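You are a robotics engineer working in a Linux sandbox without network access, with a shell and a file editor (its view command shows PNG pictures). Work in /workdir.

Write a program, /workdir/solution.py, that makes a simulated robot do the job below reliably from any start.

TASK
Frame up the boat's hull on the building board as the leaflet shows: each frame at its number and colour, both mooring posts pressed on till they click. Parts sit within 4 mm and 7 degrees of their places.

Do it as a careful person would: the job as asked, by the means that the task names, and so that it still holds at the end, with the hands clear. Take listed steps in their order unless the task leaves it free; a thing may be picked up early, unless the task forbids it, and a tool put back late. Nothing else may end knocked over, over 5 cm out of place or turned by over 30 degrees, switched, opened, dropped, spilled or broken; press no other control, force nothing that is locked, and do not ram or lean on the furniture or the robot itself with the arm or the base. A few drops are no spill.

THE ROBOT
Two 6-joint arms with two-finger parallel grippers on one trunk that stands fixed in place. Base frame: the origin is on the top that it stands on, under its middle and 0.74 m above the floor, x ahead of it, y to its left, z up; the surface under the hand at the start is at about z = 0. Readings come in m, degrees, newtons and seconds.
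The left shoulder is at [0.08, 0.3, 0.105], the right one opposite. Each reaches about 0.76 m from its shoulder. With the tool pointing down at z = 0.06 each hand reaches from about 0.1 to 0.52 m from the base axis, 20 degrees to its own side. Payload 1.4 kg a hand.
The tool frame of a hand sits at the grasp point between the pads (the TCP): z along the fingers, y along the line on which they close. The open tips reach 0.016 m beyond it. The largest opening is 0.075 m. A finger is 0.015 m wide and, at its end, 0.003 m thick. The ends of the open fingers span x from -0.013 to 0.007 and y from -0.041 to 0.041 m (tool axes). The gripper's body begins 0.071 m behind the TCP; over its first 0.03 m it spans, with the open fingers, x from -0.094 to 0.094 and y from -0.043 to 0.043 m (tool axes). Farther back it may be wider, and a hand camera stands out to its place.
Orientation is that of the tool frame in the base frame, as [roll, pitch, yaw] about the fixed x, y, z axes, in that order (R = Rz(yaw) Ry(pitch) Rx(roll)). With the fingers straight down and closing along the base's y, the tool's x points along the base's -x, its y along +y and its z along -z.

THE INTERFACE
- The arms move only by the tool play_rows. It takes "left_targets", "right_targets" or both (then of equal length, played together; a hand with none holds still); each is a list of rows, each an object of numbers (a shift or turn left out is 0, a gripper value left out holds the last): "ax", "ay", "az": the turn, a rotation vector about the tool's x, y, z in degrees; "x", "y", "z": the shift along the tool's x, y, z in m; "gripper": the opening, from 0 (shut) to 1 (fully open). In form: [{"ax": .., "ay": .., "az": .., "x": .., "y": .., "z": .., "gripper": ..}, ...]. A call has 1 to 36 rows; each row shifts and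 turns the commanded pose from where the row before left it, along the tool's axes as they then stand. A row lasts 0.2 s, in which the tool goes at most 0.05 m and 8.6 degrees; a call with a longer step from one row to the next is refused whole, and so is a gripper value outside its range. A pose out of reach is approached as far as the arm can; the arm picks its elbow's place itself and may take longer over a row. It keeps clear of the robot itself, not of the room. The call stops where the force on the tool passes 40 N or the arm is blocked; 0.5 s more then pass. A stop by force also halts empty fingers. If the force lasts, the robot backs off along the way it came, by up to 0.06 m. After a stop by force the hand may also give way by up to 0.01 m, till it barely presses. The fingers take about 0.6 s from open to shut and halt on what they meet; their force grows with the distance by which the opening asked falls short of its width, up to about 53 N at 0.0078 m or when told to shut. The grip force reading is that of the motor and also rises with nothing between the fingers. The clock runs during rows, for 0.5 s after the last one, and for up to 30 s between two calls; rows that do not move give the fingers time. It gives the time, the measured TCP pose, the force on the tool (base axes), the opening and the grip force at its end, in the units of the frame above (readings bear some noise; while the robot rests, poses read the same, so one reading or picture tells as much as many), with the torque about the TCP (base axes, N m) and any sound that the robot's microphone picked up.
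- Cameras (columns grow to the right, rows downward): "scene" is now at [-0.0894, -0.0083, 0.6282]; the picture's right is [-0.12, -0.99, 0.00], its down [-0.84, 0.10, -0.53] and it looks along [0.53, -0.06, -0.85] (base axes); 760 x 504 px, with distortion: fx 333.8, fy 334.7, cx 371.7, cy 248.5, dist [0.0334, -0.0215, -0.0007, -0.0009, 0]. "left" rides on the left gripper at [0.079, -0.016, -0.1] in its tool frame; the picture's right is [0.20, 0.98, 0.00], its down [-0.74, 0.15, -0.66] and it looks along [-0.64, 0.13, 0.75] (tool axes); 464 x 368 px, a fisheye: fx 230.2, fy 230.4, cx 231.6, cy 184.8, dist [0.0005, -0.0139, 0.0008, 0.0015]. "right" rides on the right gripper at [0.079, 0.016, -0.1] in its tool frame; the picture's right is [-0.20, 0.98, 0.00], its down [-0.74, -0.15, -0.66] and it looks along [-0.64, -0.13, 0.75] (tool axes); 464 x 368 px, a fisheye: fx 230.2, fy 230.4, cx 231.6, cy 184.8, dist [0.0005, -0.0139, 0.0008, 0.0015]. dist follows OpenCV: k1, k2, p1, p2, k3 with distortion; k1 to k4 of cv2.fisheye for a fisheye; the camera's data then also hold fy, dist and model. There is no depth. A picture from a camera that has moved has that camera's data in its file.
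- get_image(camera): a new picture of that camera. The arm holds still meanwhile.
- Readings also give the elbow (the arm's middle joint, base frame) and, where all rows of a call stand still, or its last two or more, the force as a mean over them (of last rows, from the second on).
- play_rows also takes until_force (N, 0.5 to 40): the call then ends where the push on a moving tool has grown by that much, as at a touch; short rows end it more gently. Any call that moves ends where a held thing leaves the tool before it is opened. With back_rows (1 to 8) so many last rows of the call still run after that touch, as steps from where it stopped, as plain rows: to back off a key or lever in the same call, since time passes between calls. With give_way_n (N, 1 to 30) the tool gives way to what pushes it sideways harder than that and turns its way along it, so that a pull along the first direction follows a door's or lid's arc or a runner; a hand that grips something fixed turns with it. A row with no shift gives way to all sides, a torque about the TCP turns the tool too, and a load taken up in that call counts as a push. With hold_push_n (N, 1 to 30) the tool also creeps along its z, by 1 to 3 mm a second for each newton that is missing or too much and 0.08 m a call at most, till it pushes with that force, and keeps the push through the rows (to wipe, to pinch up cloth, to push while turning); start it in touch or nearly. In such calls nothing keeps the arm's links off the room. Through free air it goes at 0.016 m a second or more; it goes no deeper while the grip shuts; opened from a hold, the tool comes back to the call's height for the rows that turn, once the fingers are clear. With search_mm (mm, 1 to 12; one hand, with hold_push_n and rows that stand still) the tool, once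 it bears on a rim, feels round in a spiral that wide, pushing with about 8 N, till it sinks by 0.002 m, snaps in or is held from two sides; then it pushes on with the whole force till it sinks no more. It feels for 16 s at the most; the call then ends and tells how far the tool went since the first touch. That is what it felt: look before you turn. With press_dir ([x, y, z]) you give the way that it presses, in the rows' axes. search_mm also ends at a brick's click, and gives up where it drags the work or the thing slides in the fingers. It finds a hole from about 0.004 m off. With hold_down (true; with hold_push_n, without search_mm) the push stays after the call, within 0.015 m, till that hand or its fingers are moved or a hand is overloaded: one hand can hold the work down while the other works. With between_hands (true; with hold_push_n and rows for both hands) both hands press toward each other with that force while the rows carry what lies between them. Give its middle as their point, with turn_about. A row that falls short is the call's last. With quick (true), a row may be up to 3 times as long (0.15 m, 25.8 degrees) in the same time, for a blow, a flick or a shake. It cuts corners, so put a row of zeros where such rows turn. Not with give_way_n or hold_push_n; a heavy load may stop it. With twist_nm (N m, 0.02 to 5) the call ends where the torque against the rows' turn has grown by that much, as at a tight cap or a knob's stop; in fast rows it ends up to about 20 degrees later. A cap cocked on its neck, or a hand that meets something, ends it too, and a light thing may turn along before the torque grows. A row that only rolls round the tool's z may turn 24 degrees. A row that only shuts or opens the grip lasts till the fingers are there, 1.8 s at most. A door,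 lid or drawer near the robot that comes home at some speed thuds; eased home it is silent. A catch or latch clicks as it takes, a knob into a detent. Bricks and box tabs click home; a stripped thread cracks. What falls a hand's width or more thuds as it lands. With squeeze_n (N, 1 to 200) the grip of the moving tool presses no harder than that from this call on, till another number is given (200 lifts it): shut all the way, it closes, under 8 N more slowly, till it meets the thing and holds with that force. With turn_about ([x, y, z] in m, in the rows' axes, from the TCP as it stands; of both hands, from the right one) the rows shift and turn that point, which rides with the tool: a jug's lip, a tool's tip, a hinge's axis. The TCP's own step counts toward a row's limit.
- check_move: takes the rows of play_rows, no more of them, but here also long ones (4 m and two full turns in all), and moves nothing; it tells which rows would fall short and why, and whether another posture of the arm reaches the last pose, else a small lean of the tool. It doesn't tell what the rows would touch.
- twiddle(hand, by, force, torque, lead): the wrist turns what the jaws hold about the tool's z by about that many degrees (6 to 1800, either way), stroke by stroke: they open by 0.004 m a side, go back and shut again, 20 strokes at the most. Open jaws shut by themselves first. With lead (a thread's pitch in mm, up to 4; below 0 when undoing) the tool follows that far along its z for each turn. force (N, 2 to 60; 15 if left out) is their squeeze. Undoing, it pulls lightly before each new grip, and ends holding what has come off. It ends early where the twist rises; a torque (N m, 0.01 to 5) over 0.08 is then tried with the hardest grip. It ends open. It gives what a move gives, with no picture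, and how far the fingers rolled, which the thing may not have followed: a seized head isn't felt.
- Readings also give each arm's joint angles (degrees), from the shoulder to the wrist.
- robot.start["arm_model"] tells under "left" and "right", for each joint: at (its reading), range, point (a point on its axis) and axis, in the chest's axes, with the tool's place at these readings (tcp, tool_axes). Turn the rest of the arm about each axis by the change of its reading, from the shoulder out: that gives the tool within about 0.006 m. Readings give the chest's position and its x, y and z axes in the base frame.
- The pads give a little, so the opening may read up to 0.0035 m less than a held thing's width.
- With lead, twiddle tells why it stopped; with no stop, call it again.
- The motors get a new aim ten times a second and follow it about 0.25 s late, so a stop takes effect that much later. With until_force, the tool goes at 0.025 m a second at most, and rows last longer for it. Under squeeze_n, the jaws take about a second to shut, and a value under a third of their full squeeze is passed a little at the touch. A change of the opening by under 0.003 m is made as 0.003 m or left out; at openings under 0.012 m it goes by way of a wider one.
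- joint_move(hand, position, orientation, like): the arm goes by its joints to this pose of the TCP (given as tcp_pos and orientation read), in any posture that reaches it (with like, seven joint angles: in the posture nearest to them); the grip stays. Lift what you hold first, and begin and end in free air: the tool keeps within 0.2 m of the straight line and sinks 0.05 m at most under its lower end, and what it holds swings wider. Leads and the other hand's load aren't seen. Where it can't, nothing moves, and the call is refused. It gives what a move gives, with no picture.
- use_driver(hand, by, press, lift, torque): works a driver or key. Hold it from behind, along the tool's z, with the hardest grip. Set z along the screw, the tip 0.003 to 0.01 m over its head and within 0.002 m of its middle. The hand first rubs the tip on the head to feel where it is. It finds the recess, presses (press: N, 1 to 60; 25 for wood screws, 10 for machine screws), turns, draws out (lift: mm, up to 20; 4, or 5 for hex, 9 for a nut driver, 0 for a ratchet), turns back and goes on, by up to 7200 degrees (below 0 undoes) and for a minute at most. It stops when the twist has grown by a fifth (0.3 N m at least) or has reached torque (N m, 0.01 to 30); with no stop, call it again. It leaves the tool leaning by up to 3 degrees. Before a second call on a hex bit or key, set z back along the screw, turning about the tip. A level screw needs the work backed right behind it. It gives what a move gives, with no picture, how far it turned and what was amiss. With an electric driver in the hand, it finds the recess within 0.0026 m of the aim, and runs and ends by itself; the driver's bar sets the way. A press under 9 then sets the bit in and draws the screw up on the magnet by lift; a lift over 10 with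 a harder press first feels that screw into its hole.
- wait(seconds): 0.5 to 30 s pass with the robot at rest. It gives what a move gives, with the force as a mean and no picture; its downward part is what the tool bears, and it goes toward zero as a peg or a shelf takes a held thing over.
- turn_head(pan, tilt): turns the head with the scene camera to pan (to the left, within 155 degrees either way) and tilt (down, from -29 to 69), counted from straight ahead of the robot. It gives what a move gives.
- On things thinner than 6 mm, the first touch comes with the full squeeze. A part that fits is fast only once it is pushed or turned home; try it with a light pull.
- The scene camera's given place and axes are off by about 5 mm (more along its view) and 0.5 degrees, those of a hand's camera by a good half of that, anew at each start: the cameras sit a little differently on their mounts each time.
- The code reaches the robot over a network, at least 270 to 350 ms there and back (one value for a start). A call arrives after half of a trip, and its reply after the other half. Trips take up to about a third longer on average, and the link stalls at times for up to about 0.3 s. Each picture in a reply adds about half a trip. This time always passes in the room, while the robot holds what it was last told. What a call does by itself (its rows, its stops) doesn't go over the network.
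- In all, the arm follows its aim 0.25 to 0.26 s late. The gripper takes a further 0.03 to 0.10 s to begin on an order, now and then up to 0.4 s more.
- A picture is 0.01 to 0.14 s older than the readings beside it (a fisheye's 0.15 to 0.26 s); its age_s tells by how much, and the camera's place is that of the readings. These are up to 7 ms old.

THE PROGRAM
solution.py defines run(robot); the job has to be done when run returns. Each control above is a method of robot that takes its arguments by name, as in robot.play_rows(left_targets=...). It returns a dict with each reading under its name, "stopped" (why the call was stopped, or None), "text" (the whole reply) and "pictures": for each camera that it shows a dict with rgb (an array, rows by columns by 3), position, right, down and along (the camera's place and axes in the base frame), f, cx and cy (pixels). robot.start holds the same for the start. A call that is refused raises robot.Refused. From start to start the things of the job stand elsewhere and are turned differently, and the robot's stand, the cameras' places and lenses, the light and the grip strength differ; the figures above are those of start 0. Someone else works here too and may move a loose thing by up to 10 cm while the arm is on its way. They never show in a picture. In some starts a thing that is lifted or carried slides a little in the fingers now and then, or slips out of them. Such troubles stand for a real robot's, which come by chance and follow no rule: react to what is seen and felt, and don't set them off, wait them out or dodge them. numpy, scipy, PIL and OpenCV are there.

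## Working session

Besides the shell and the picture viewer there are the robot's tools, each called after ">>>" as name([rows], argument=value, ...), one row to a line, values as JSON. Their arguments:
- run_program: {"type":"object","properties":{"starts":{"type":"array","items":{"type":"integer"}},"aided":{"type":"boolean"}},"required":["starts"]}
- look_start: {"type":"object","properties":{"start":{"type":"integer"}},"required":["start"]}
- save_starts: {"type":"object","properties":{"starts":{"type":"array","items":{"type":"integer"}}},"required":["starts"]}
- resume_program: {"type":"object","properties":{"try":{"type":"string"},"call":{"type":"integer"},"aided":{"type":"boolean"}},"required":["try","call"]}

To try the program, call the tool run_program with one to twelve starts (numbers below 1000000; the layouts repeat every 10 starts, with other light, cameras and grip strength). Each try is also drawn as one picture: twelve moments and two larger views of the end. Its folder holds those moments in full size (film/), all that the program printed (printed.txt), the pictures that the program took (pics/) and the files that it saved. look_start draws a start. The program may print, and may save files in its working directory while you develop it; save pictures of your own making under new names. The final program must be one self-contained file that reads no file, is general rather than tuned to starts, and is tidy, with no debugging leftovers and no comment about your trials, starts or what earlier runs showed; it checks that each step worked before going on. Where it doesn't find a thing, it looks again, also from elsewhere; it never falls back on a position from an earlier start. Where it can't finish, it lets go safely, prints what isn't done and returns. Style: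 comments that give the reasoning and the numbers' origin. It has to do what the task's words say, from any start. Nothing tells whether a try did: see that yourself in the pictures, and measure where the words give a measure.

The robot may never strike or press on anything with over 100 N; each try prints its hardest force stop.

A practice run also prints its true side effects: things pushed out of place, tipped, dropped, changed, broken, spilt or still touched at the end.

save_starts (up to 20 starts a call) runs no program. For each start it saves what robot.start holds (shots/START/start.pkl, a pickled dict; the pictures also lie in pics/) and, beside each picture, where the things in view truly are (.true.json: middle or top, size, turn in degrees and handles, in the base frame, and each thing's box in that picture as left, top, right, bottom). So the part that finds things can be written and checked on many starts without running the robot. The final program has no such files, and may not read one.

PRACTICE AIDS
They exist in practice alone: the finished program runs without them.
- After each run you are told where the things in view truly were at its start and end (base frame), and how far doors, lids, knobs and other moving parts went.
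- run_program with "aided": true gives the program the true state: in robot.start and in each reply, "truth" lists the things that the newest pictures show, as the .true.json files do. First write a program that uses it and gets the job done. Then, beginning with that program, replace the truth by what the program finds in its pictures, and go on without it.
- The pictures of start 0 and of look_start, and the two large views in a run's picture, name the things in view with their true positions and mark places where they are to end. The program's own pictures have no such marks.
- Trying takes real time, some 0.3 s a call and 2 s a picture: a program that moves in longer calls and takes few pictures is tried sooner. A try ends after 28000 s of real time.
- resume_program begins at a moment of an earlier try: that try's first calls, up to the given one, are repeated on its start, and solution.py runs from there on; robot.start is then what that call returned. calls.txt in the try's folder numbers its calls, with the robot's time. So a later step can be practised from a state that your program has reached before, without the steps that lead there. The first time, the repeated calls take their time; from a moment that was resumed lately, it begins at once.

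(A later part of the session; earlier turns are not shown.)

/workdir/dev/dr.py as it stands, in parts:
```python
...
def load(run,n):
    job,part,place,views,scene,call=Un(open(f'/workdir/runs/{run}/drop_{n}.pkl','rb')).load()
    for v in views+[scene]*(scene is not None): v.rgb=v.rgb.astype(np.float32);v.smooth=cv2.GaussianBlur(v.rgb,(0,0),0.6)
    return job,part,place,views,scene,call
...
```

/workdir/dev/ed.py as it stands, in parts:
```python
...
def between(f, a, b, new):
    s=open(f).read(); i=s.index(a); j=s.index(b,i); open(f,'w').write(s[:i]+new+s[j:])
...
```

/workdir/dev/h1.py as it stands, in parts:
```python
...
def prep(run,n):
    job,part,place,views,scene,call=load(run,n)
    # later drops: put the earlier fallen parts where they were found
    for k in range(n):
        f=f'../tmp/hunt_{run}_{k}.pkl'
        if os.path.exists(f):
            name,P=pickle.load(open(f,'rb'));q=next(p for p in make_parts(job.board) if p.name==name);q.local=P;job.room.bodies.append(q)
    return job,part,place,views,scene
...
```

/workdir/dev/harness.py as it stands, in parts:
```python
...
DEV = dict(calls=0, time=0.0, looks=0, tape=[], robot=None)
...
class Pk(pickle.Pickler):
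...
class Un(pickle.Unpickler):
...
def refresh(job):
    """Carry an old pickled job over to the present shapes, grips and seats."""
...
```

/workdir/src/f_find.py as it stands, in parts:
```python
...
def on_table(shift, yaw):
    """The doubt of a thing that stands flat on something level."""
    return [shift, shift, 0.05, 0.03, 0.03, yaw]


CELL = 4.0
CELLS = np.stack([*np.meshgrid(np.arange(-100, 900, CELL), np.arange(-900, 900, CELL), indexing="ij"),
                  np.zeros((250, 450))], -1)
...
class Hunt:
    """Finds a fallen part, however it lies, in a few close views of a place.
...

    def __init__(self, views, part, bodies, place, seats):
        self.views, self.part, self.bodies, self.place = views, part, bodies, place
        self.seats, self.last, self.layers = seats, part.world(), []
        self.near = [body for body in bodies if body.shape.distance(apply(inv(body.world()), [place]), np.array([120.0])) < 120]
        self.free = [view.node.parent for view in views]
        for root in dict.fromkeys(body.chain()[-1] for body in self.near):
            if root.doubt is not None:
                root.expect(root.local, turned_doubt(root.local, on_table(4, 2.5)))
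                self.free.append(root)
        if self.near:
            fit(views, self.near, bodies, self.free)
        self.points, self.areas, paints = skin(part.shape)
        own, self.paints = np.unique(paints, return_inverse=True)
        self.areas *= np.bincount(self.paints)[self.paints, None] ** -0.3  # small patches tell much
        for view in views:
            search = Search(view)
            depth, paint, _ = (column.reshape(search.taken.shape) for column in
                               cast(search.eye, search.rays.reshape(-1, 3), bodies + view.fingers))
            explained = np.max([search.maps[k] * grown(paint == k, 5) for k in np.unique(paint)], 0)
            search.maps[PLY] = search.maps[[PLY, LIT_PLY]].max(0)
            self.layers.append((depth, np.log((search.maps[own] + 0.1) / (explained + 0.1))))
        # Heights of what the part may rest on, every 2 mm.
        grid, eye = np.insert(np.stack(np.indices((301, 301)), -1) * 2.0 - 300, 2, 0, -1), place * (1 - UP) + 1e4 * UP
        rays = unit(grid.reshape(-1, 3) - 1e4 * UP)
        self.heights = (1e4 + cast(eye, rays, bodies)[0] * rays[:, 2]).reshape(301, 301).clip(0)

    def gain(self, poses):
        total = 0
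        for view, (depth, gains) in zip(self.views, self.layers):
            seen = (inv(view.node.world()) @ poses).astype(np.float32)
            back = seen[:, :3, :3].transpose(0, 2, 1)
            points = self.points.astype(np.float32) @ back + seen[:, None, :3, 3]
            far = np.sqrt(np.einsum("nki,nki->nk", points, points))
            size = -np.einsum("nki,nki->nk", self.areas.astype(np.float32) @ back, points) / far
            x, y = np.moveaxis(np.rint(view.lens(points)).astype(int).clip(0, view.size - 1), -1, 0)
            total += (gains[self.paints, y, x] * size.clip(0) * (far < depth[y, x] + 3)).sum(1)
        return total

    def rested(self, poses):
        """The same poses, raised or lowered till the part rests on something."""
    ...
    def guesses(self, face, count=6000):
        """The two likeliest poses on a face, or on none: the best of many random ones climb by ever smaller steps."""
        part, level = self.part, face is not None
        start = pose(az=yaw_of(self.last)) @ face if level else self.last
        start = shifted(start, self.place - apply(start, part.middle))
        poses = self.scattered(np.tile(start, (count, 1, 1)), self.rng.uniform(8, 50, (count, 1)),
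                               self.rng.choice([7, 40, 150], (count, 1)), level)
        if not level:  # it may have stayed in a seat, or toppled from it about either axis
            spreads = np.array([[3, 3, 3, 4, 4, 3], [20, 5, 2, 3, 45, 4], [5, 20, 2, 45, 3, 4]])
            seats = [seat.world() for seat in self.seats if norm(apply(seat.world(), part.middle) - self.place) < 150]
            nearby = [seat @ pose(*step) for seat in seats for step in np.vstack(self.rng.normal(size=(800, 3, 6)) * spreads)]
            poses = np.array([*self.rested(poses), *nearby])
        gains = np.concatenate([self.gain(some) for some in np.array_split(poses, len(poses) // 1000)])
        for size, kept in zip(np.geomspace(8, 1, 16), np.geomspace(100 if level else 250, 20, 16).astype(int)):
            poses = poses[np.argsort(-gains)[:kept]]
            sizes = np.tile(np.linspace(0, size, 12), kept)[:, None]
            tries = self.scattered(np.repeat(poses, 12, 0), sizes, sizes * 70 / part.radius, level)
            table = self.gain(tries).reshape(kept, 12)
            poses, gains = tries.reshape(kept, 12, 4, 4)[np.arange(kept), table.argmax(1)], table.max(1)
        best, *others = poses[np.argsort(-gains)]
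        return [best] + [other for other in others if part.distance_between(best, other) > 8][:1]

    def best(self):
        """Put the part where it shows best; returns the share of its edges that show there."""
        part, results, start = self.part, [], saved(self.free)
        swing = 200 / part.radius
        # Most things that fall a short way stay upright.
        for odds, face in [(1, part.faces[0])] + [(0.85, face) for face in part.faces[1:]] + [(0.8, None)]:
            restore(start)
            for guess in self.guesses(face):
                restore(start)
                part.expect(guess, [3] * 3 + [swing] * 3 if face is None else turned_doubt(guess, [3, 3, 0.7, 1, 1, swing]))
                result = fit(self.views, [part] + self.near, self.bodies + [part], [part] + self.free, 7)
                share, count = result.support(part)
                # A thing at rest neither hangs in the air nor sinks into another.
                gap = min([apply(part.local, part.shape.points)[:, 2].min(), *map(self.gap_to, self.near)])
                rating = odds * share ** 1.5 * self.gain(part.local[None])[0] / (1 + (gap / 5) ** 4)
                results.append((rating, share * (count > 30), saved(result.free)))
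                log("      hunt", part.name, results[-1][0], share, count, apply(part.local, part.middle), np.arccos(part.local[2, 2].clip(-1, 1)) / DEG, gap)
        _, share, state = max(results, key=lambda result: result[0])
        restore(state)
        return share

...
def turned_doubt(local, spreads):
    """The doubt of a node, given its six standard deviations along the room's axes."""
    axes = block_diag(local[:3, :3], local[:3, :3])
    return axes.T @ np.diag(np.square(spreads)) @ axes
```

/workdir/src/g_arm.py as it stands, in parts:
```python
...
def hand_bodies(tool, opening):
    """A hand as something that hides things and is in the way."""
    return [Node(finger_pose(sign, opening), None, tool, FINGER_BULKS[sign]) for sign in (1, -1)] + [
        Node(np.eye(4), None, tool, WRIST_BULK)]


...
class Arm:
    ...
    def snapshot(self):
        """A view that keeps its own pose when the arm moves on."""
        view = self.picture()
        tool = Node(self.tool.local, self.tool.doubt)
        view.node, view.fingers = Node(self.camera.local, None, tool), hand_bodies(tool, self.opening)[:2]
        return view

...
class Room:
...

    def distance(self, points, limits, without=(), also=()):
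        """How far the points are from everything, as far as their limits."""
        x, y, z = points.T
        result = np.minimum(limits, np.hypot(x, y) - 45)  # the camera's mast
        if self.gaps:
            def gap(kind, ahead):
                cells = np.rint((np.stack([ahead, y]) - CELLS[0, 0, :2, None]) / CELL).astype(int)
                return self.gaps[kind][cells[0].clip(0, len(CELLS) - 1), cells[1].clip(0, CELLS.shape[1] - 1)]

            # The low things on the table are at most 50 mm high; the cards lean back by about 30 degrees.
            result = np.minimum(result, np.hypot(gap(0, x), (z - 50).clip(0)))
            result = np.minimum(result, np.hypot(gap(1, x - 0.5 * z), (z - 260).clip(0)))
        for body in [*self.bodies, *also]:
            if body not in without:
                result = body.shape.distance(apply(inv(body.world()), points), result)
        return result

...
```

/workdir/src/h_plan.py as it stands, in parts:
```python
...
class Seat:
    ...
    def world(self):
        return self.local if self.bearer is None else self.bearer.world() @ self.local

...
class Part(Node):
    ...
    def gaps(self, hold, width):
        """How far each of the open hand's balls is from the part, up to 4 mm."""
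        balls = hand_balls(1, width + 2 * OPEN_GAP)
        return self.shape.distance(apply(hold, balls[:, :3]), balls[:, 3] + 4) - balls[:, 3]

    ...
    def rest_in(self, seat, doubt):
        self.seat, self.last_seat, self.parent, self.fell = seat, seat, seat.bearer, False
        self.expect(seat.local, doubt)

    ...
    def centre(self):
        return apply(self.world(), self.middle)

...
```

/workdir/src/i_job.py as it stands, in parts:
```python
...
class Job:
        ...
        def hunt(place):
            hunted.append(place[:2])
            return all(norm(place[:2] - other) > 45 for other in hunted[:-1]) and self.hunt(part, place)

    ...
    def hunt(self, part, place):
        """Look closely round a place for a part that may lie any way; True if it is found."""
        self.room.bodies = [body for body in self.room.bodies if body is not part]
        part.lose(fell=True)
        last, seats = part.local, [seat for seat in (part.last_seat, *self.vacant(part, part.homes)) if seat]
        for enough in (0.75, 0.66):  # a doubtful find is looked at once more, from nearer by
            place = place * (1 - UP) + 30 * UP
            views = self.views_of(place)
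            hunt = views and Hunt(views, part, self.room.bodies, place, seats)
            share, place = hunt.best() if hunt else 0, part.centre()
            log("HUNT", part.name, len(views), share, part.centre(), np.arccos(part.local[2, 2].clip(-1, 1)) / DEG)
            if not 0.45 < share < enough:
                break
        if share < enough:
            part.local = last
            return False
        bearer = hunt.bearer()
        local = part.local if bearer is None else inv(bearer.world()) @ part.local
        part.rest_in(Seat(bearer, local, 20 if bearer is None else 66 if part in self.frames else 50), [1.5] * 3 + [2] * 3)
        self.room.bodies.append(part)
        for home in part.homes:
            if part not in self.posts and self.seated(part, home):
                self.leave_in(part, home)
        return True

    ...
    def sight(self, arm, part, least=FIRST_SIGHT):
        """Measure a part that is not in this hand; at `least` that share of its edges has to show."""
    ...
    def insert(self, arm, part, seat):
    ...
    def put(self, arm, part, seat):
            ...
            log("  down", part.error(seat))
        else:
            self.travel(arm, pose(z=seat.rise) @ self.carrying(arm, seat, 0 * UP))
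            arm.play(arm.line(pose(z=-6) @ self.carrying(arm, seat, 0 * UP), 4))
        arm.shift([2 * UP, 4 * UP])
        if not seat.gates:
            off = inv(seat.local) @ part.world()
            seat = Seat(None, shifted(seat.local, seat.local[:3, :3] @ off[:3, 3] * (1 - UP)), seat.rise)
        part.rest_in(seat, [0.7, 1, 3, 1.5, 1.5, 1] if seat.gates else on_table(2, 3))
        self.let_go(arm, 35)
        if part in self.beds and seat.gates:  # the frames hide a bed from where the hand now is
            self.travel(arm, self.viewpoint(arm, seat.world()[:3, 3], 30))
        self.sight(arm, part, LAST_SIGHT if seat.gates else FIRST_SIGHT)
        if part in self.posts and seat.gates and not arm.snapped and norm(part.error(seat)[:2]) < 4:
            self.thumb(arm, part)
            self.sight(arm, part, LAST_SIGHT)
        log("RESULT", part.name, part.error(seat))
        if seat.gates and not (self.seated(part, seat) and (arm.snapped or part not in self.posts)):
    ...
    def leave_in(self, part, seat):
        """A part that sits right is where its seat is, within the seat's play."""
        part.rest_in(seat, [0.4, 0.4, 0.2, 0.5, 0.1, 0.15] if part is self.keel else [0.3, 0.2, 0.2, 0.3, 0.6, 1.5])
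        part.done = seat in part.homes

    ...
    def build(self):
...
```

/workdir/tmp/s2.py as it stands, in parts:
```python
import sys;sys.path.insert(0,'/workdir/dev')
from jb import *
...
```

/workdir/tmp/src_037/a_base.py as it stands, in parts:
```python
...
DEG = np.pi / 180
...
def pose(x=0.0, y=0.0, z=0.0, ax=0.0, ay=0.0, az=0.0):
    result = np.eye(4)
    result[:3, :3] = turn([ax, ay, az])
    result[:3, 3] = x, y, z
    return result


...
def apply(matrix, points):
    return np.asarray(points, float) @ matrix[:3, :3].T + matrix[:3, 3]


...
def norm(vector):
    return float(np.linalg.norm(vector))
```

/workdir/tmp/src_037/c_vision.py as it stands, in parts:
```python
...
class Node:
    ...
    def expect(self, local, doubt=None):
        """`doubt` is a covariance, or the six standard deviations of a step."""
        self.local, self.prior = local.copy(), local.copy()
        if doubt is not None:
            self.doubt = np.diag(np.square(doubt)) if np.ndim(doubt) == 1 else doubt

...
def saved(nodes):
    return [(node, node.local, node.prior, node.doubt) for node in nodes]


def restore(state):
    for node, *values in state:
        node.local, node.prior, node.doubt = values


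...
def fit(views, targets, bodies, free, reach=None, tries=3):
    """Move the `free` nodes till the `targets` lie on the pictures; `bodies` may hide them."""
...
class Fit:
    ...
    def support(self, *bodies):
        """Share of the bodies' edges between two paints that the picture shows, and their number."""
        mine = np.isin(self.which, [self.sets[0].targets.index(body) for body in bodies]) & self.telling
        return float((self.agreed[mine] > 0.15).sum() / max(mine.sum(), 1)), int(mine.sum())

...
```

```bash
cd /workdir && cat > dev/prep.py <<'E'
# prep.py RUN LASTPIC : replay a clean run's pictures through the dev build (tmp/devsol.py); the arms are taken to follow their commands
import sys,os,glob,pickle,json,cv2,numpy as np
os.system("cd /workdir; (echo \"import os; os.environ['OPENBLAS_NUM_THREADS']='1'\"; cat src/*.py dev/harness.py) > tmp/devsol.py")
sys.path.insert(0,'/workdir/tmp');import devsol as S
from scipy.spatial.transform import Rotation as R
d=glob.glob('/workdir/runs/*'+sys.argv[1])[-1];last=int(sys.argv[2]);n=d.split('start')[-1]
out='/workdir/runs/999_replay'+n;os.makedirs(out,exist_ok=True);os.chdir(out)
for f in glob.glob('log.txt')+glob.glob('L/*'):os.remove(f)
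pics=[f for f in sorted(glob.glob(d+'/pics/*.png'),key=lambda f:int(f.split('/')[-1].split('_')[0])) if 0<int(f.split('/')[-1].split('_')[0])<=last]
class Done(BaseException):pass
class Fake:
    start=pickle.load(open('/workdir/shots/%s/start.pkl'%n,'rb'))
    class Refused(Exception):pass
    def __init__(s):
        s.r={k:v for k,v in s.start.items() if k!='pictures'};s.r['text']='';s.r['stopped']=None;s.k=0
    def turn_head(s,**kw):return s.r
    def play_rows(s,**kw):
        s.r=dict(s.r,text='')
        for side in('left','right'):
            T=S.pose(*np.array(s.r[side+'_tcp_pos'])*1000,*R.from_euler('xyz',s.r[side+'_orientation'],degrees=True).as_rotvec(degrees=True))
            for row in kw.get(side+'_targets',[]):
                T=T@S.pose(*[row[k]*1000 for k in 'xyz'],row['ax'],row['ay'],row['az'])
                if 'gripper' in row: s.r[side+'_width']=row['gripper']*0.075 or (job.errand.width-0.9)/1000*(sys._getframe(2).f_code.co_name=='grip')
            if sys._getframe(2).f_code.co_name=='press': s.r['text']='snap'
            s.r[side+'_tcp_pos']=T[:3,3]/1000;s.r[side+'_orientation']=R.from_matrix(T[:3,:3]).as_euler('xyz',degrees=True)
        return s.r
    def get_image(s,camera):
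        if s.k>=len(pics):raise Done
        f=pics[s.k];s.k+=1
        if camera not in f.split('/')[-1]:print('diverged',f,camera);raise Done
        S.DEV['calls']=int(f.split('/')[-1].split('_')[0])
        return dict(s.r,pictures={camera:dict(json.load(open(f[:-4]+'.json')),rgb=cv2.imread(f)[...,::-1])})
def ck(job):
    with open('state_%d.pkl'%job.robot.k,'wb') as f:
        r=job.robot;job.robot=None
        for a in job.arms:a.robot=None
        S.Pk(f).dump((job,r.r,r.k,S.DEV['looks']));job.robot=r
        for a in job.arms:a.robot=r
S.checkpoint=ck;S.print=lambda *a:None;cv2.setNumThreads(1)
robot=Fake()
if len(sys.argv)>3:
    job,robot.r,robot.k,S.DEV['looks']=S.Un(open('state_%s.pkl'%sys.argv[3],'rb')).load();job.robot=robot;S.DEV['resumed']=True
    for a in job.arms:a.robot=robot
else: job=S.Job(robot)
try:job.build()
except Done:pass
E
sleep 5; ls shots/104; time python3 dev/prep.py 037_start104 223; grep -v " lag " runs/999_replay104/log.txt | tail -22 | cut -c1-150; ls runs/999_replay104
```

```text
pics
start.pkl
diverged /workdir/runs/037_start104/pics/130_left.png scene
0 #100 L35       sight frame 2 0.62 (0.91,107) (0.97,866) [0.00 0.00 0.00 0.00 0.00 0.00] [-0.03 -0.01 -0.01 0.01 0.05 -0.51]
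0 #103 L36       sight frame 2 0.58 (0.88,121) (0.96,927) [0.00 0.00 0.00 0.00 0.00 0.00] [-0.02 -0.02 -0.02 0.01 0.11 -0.55]
0 #103 L36   over [3.3 -0.8 -0.3]
0 #105 L37       sight frame 2 0.59 (0.85,117) (0.96,898) [0.00 0.00 0.00 0.00 0.00 0.00] [-0.01 -0.02 -0.04 0.02 0.11 -0.50]
0 #105 L37   over [0.34 0.84 0.11]
0 #105 L37 closed 3.10 off [-0.03 -0.15 -0.04 0.05 -0.01 0.02]
0 #111 L39       watch (0.79,120) (0.99,594) tool [1.0 -0.6 -1.1 0.2 0.1 0.0] palm [0.47 0.35 -0.25 0.04 0.82 -0.02]
0 #113 L41       watch (0.78,112) (0.97,632) tool [0.4 -1.1 -0.3 0.2 0.1 0.2] palm [0.42 0.48 -0.37 0.02 0.66 -0.17]
0 #113 L41   hover [0.1 -2.6 0.8 0.0 0.1 -0.3]
0 #115 L43       watch (0.78,117) (0.98,626) tool [-0.19 -0.04 -0.22 0.01 -0.01 0.01] palm [0.50 0.46 -0.31 0.05 0.83 -0.18]
0 #115 L43   peck [0.20 0.23 0.50 -0.18 0.10 -0.34] [0.20 0.23 0.50]
0 #115 L43   gate 34 [2.6 2.1 26.4 -0.1 -0.2 -0.8]
0 #119 L45       watch (0.82,98) (0.95,684) tool [-0.03 0.72 0.14 -0.11 0.02 -0.03] palm [0.44 0.40 -0.20 0.08 0.82 -0.09]
0 #119 L45   peck [0.20 0.69 -0.15 -0.12 0.14 -0.38] [0.20 0.69 -0.15]
0 #119 L45   gate 14 [2.0 1.7 6.3 -0.1 -0.2 -0.8]
0 #119 L45   down [2.0 1.7 -6.7 -0.1 -0.2 -0.8]
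0 #121 L46       sight frame 2 0.53 (0.57,122) (0.90,815) [0.00 0.00 0.00 0.00 0.00 0.00] [-0.1 0.2 2.7 -0.5 -1.8 2.0]
0 #121 L46 RESULT frame 2 [-0.1 0.2 2.7 -0.5 -1.8 2.0]
0 #121 L46 PLAN frame 1 left home 35 [0.0 -6.4 46.9] 6.49
0 #128 L47       sight frame 1 0.00 (0.00,0) (0.00,0) [0.00 0.00 0.00 0.00 0.00 0.00] [0.00 0.00 0.00 0.00 0.00 0.00]
0 #128 L48       sight frame 1 0.00 (0.00,0) (0.00,0) [0.00 0.00 0.00 0.00 0.00 0.00] [0.00 0.00 0.00 0.00 0.00 0.00]
0 #128 L48 MISHAP the frame 1 is not where it was seen
L
log.txt
state_0.pkl
state_19.pkl
state_27.pkl
state_35.pkl
state_36.pkl
state_7.pkl
real	0m21.091s
user	0m28.863s
sys	0m0.254s
```

```bash
cd /workdir && sed -n '1,/^robot=Fake/p' dev/prep.py > dev/prep2.py && cat >> dev/prep2.py <<'E'
job,robot.r,robot.k,S.DEV['looks']=S.Un(open('state_36.pkl','rb')).load();job.robot=robot
for a in job.arms:a.robot=robot
num=[int(f.split('/')[-1].split('_')[0]) for f in pics]
job=S.refresh(job)
for k in (0,1,7):
    p=job.frames[k];job.leave_in(p,p.homes[0])
    if p not in job.room.bodies: job.room.bodies.append(p)
part=job.frames[2];job.leave_in(part,part.homes[0]);part.done=False
left,right=job.arms
robot.k=num.index(209);right.fix=np.eye(4);right.fresh=True;right.opening=11;right.hand=S.hand_bodies(right.tool,11)
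part.rest_in(part.homes[0],[0.7, 1, 3, 1.5, 1.5, 1])
try: job.sight(right,part,S.LAST_SIGHT)
except S.Mishap as e: S.log('MISHAP',e)
left.opening=75;left.hand=S.hand_bodies(left.tool,75)
def views_of(place):
    robot.k=num.index(216);left.fix=np.eye(4);left.fresh=True
    return [left.snapshot() for _ in range(4)]
job.views_of=views_of
print(job.hunt(part,part.centre()),part.done)
E
python3 dev/prep2.py 037_start104 223; cat runs/999_replay104/log.txt | cut -c1-170
```

```text
False False
0 #209 L49       sight frame 3 0.41 (0.91,143) (0.87,782) [0.00 0.00 0.00 0.00 0.00 0.00] [0.5 -0.2 -0.4 -0.2 0.3 4.6]
0 #222 L51       hunt frame 3 855.37 0.39 305 [643.0 44.9 29.8] 1.08 -0.51
0 #222 L52       hunt frame 3 1086.96 0.47 307 [630.5 37.2 29.1] 0.86 -1.14
0 #222 L53       hunt frame 3 262.04 0.34 366 [548.5 49.5 58.9] 91.22 -2.30
0 #222 L54       hunt frame 3 258.48 0.32 349 [550.5 46.8 57.1] 91.21 -1.72
0 #222 L55       hunt frame 3 155.67 0.39 344 [618.8 -15.3 46.6] 35.91 6.98
0 #222 L56       hunt frame 3 832.88 0.43 302 [645.4 36.4 25.8] 25.94 -2.11
0 #222 L56 HUNT frame 3 4 0.47 [630.5 37.2 29.1] 0.86
0 #222 L58       hunt frame 3 867.30 0.37 300 [680.2 18.0 30.1] 0.58 -0.08
0 #222 L59       hunt frame 3 798.76 0.35 299 [695.2 13.9 30.6] 1.48 0.09
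0 #222 L60       hunt frame 3 620.00 0.47 198 [730.8 6.0 1.2] 90.43 -1.39
0 #222 L61       hunt frame 3 557.33 0.44 217 [725.3 -3.8 1.5] 90.54 -1.30
0 #222 L62       hunt frame 3 732.79 0.37 317 [688.6 16.3 30.6] 19.71 -0.61
0 #222 L63       hunt frame 3 860.06 0.41 308 [686.9 18.8 34.6] 23.35 1.40
0 #222 L63 HUNT frame 3 4 0.37 [680.2 18.0 30.1] 0.58
```

```bash
cd /workdir && python3 - <<'E'
import sys;sys.path.insert(0,'/workdir/dev');from ed import *
between(G,'    def distance(self, points, limits, without','        for body in [*self.bodies','''    def gap(self, kind, x, y):
        """How far places on the table are from the low things (kind 0) or from the cards (1)."""
        cells = np.rint((np.stack([x, y]) - CELLS[0, 0, :2, None]) / CELL).astype(int)
        return self.gaps[kind][cells[0].clip(0, len(CELLS) - 1), cells[1].clip(0, CELLS.shape[1] - 1)]

    def distance(self, points, limits, without=(), also=()):
        """How far the points are from everything, as far as their limits."""
        x, y, z = points.T
        result = np.minimum(limits, np.hypot(x, y) - 45)  # the camera's mast
        if self.gaps:
            # The low things on the table are at most 50 mm high; the cards lean back by about 30 degrees.
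            result = np.minimum(result, np.hypot(self.gap(0, x, y), (z - 50).clip(0)))
            result = np.minimum(result, np.hypot(self.gap(1, x - 0.5 * z, y), (z - 260).clip(0)))
''')
sub(F,'''    def __init__(self, views, part, bodies, place, seats):
        self.views, self.part, self.bodies, self.place = views, part, bodies, place
        self.seats, self.last, self.layers = seats, part.world(), []
''','''    def __init__(self, views, part, room, place, seats):
        self.views, self.part, self.room, self.place = views, part, room, place
        self.last, self.layers, bodies = part.world(), [], room.bodies
''')
sub(F,'''        self.points, self.areas, paints = skin''','''        self.seats = [seat.world() for seat in seats if norm(apply(seat.world(), part.middle) - place) < 150]
        self.points, self.areas, paints = skin''')
sub(F,'''            seats = [seat.world() for seat in self.seats if norm(apply(seat.world(), part.middle) - self.place) < 150]
            nearby = [seat @ pose(*step) for seat in seats for''','''            nearby = [seat @ pose(*step) for seat in self.seats for''')
sub(F,'''        return total

    def rested''','''        x, y, _ = (poses[:, :3, :3] @ self.part.middle + poses[:, :3, 3]).T
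        return total * (self.room.gap(1, x, y) > 0)  # the leaflet shows the same parts

    def rested''')
between(F,'        part, results, start = self.part','        _, share, state = max(results','''        part, results, start = self.part, [], saved(self.free)
        swing, guesses = 200 / part.radius, [(1, False, seat) for seat in self.seats]
        # Most things that fall a short way stay upright.
        for odds, face in [(1, part.faces[0])] + [(0.85, face) for face in part.faces[1:]] + [(0.8, None)]:
            guesses += [(odds, face is not None, guess) for guess in self.guesses(face)]
        for odds, level, guess in guesses:
            restore(start)
            part.expect(guess, turned_doubt(guess, [3, 3, 0.7, 1, 1, swing]) if level else [3] * 3 + [swing] * 3)
            result = fit(self.views, [part] + self.near, self.room.bodies + [part], [part] + self.free, 7)
            share, count = result.support(part)
            # A thing at rest neither hangs in the air nor sinks into another; and colours alone can deceive.
            gap = min([apply(part.local, part.shape.points)[:, 2].min(), *map(self.gap_to, self.near)])
            odds *= (1 if share > 0.62 else 0.05) / (1 + (gap / 5) ** 4)
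            results.append((odds * share ** 1.5 * self.gain(part.local[None])[0], share * (count > 30), saved(result.free)))
            log("      hunt", part.name, results[-1][0], share, count, apply(part.local, part.middle), np.arccos(part.local[2, 2].clip(-1, 1)) / DEG, gap)
''')
sub(I,'Hunt(views, part, self.room.bodies, place, seats)','Hunt(views, part, self.room, place, seats)')
sub(I,'''        part.rest_in(seat, [0.7, 1, 3, 1.5, 1.5, 1] if seat.gates else on_table(2, 3))
''','''        swivel = 2.5 if part in self.frames else 1  # the keel's notch lets a frame turn by 5 degrees
        part.rest_in(seat, [0.7, 1, 3, 1.5, 1.5, swivel] if seat.gates else on_table(2, 3))
''')
E
python3 dev/prep2.py 037_start104 223; cat runs/999_replay104/log.txt | cut -c1-170; grep -n "turn_head" runs/037_start109/calls.txt; ls runs/037_start109/pics | grep scene.png
```

```text
True True
0 #209 L49       sight frame 3 0.41 (0.91,143) (0.87,782) [0.00 0.00 0.00 0.00 0.00 0.00] [0.5 -0.2 -0.4 -0.2 0.3 4.6]
0 #222 L51       hunt frame 3 1243.47 0.85 510 [488.6 56.1 53.9] 0.34 -0.29
0 #222 L52       hunt frame 3 1243.47 0.85 510 [488.6 56.1 53.9] 0.34 -0.29
0 #222 L53       hunt frame 3 1287.22 0.87 520 [488.5 56.1 53.9] 0.33 -0.25
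0 #222 L54       hunt frame 3 22.93 0.30 501 [534.9 98.0 98.9] 0.04 -0.90
0 #222 L55       hunt frame 3 30.68 0.36 495 [536.8 93.2 96.5] 1.00 -0.48
0 #222 L56       hunt frame 3 13.10 0.34 366 [548.5 49.5 58.9] 91.22 -2.30
0 #222 L57       hunt frame 3 12.92 0.32 349 [550.5 46.8 57.1] 91.21 -1.72
0 #222 L58       hunt frame 3 0.22 0.34 394 [598.0 -7.1 54.2] 25.98 16.87
0 #222 L59       hunt frame 3 0.04 0.35 371 [602.3 44.0 64.9] 38.84 26.84
0 #222 L59 HUNT frame 3 4 0.87 [488.5 56.1 53.9] 0.33
3:3 14.1 s turn_head
540:540 1085.2 s turn_head
000_scene.png
006_scene.png
596_scene.png
```

```bash
cd /workdir && ./mkfinal.sh && python3 -c "import solution; print('ok')" && wc -l solution.py && awk 'length>131' solution.py | head && diff tmp/final_037.py solution.py; ls dev | head -80; cat mkfinal.sh
```

```text
ok
2240 solution.py
801,803c801,803
<     def __init__(self, views, part, bodies, place, seats):
<         self.views, self.part, self.bodies, self.place = views, part, bodies, place
<         self.seats, self.last, self.layers = seats, part.world(), []
---
>     def __init__(self, views, part, room, place, seats):
>         self.views, self.part, self.room, self.place = views, part, room, place
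>         self.last, self.layers, bodies = part.world(), [], room.bodies
811a812
>         self.seats = [seat.world() for seat in seats if norm(apply(seat.world(), part.middle) - place) < 150]
837c838,839
<         return total
---
>         x, y, _ = (poses[:, :3, :3] @ self.part.middle + poses[:, :3, 3]).T
>         return total * (self.room.gap(1, x, y) > 0)  # the leaflet shows the same parts
864,865c866
<             seats = [seat.world() for seat in self.seats if norm(apply(seat.world(), part.middle) - self.place) < 150]
<             nearby = [seat @ pose(*step) for seat in seats for step in np.vstack(self.rng.normal(size=(800, 3, 6)) * spreads)]
---
>             nearby = [seat @ pose(*step) for seat in self.seats for step in np.vstack(self.rng.normal(size=(800, 3, 6)) * spreads)]
880c881
<         swing = 200 / part.radius
---
>         swing, guesses = 200 / part.radius, [(1, False, seat) for seat in self.seats]
882a884,885
>             guesses += [(odds, face is not None, guess) for guess in self.guesses(face)]
>         for odds, level, guess in guesses:
884,892c887,893
<             for guess in self.guesses(face):
<                 restore(start)
<                 part.expect(guess, [3] * 3 + [swing] * 3 if face is None else turned_doubt(guess, [3, 3, 0.7, 1, 1, swing]))
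<                 result = fit(self.views, [part] + self.near, self.bodies + [part], [part] + self.free, 7)
<                 share, count = result.support(part)
<                 # A thing at rest neither hangs in the air nor sinks into another.
<                 gap = min([apply(part.local, part.shape.points)[:, 2].min(), *map(self.gap_to, self.near)])
<                 rating = odds * share ** 1.5 * self.gain(part.local[None])[0] / (1 + (gap / 5) ** 4)
<                 results.append((rating, share * (count > 30), saved(result.free)))
---
>             part.expect(guess, turned_doubt(guess, [3, 3, 0.7, 1, 1, swing]) if level else [3] * 3 + [swing] * 3)
>             result = fit(self.views, [part] + self.near, self.room.bodies + [part], [part] + self.free, 7)
>             share, count = result.support(part)
>             # A thing at rest neither hangs in the air nor sinks into another; and colours alone can deceive.
>             gap = min([apply(part.local, part.shape.points)[:, 2].min(), *map(self.gap_to, self.near)])
>             odds *= (1 if share > 0.62 else 0.05) / (1 + (gap / 5) ** 4)
>             results.append((odds * share ** 1.5 * self.gain(part.local[None])[0], share * (count > 30), saved(result.free)))
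1170a1172,1176
>     def gap(self, kind, x, y):
>         """How far places on the table are from the low things (kind 0) or from the cards (1)."""
>         cells = np.rint((np.stack([x, y]) - CELLS[0, 0, :2, None]) / CELL).astype(int)
>         return self.gaps[kind][cells[0].clip(0, len(CELLS) - 1), cells[1].clip(0, CELLS.shape[1] - 1)]
> 
1176,1179d1181
<             def gap(kind, ahead):
<                 cells = np.rint((np.stack([ahead, y]) - CELLS[0, 0, :2, None]) / CELL).astype(int)
<                 return self.gaps[kind][cells[0].clip(0, len(CELLS) - 1), cells[1].clip(0, CELLS.shape[1] - 1)]
< 
1181,1182c1183,1184
<             result = np.minimum(result, np.hypot(gap(0, x), (z - 50).clip(0)))
<             result = np.minimum(result, np.hypot(gap(1, x - 0.5 * z), (z - 260).clip(0)))
---
>             result = np.minimum(result, np.hypot(self.gap(0, x, y), (z - 50).clip(0)))
>             result = np.minimum(result, np.hypot(self.gap(1, x - 0.5 * z, y), (z - 260).clip(0)))
1710c1712
<             hunt = views and Hunt(views, part, self.room.bodies, place, seats)
---
>             hunt = views and Hunt(views, part, self.room, place, seats)
2066c2068,2069
<         part.rest_in(seat, [0.7, 1, 3, 1.5, 1.5, 1] if seat.gates else on_table(2, 3))
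---
>         swivel = 2.5 if part in self.frames else 1  # the keel's notch lets a frame turn by 5 degrees
>         part.rest_in(seat, [0.7, 1, 3, 1.5, 1.5, swivel] if seat.gates else on_table(2, 3))
L.py
Z.py
a14.py
a4.py
b1.py
cam.py
ck.py
d1.py
d2.py
dr.py
dry.py
dv.py
e1.py
e10.py
e2.py
e3.py
e4.py
e5.py
e6.py
e7.py
e8.py
e9.py
ed.py
f2.py
f3.py
f4.py
h1.py
h2.py
h3.py
harness.py
hook1.py
hook_A.py
hook_B.py
hook_draw.py
hook_drop.py
hook_feel.py
hook_peck.py
hook_tilt.py
hv.py
jb.py
jt.py
k0.py
kin.py
lay.py
m1.py
m_arm.py
m_arm2.py
m_bed.py
m_board.py
m_deck.py
m_fing.py
m_fing2.py
m_frame.py
m_keel.py
m_str.py
mont.py
p1.py
p2.py
p3.py
p4.py
pk.py
pl.sh
plot.py
prep.py
prep2.py
q1.py
q2.py
r1.py
r2.py
replay.py
s35.py
show.py
sv.py
t1.py
t10.py
t11.py
t2.py
t3.py
t4.py
t5.py
#!/bin/bash
# the clean program: the sources without development lines
cd /workdir; cat src/*.py | grep -v -E '^\s*(log|checkpoint)\(' > ${1:-solution.py}; python3 -c "import ast;ast.parse(open('${1:-solution.py}').read())"
```

```bash
cd /workdir && cat runs/037_start109/printed.txt | tail -20; ls runs/037_start109/pics | grep png | awk -F_ '$1>560 && $1<625' | tr '\n' ' '; python3 -m pyflakes solution.py 2>&1 | head; cat dev/mont.py
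```

```text
Trouble: the motor bed slipped out of the fingers.
Trouble: the afterdeck is not where it was seen.
The hull is framed up and both posts have clicked.
561_right.png 564_right.png 566_right.png 569_right.png 571_right.png 573_right.png 575_right.png 578_right.png 581_right.png 586_right.png 590_left.png 596_scene.png 601_left.png 603_left.png 605_left.png 607_left.png 612_left.png 614_left.png 616_left.png 618_left.png 621_left.png 623_left.png 
python3.13: No module named pyflakes
import sys,cv2,numpy as np
def mont(ims,cols,out,scale=1):
    ims=[cv2.imread(i) if isinstance(i,str) else i for i in ims]
    ims=[cv2.resize(i,None,fx=scale,fy=scale,interpolation=cv2.INTER_CUBIC) if scale!=1 else i for i in ims]
    h=max(i.shape[0] for i in ims);w=max(i.shape[1] for i in ims)
    rows=-(-len(ims)//cols)
    M=np.zeros((rows*h,cols*w,3),np.uint8)
    for k,i in enumerate(ims):
        M[k//cols*h:k//cols*h+i.shape[0],k%cols*w:k%cols*w+i.shape[1]]=i
    cv2.imwrite(out,M)
if __name__=='__main__':
    mont(sys.argv[4:],int(sys.argv[1]),sys.argv[3],float(sys.argv[2]))
```

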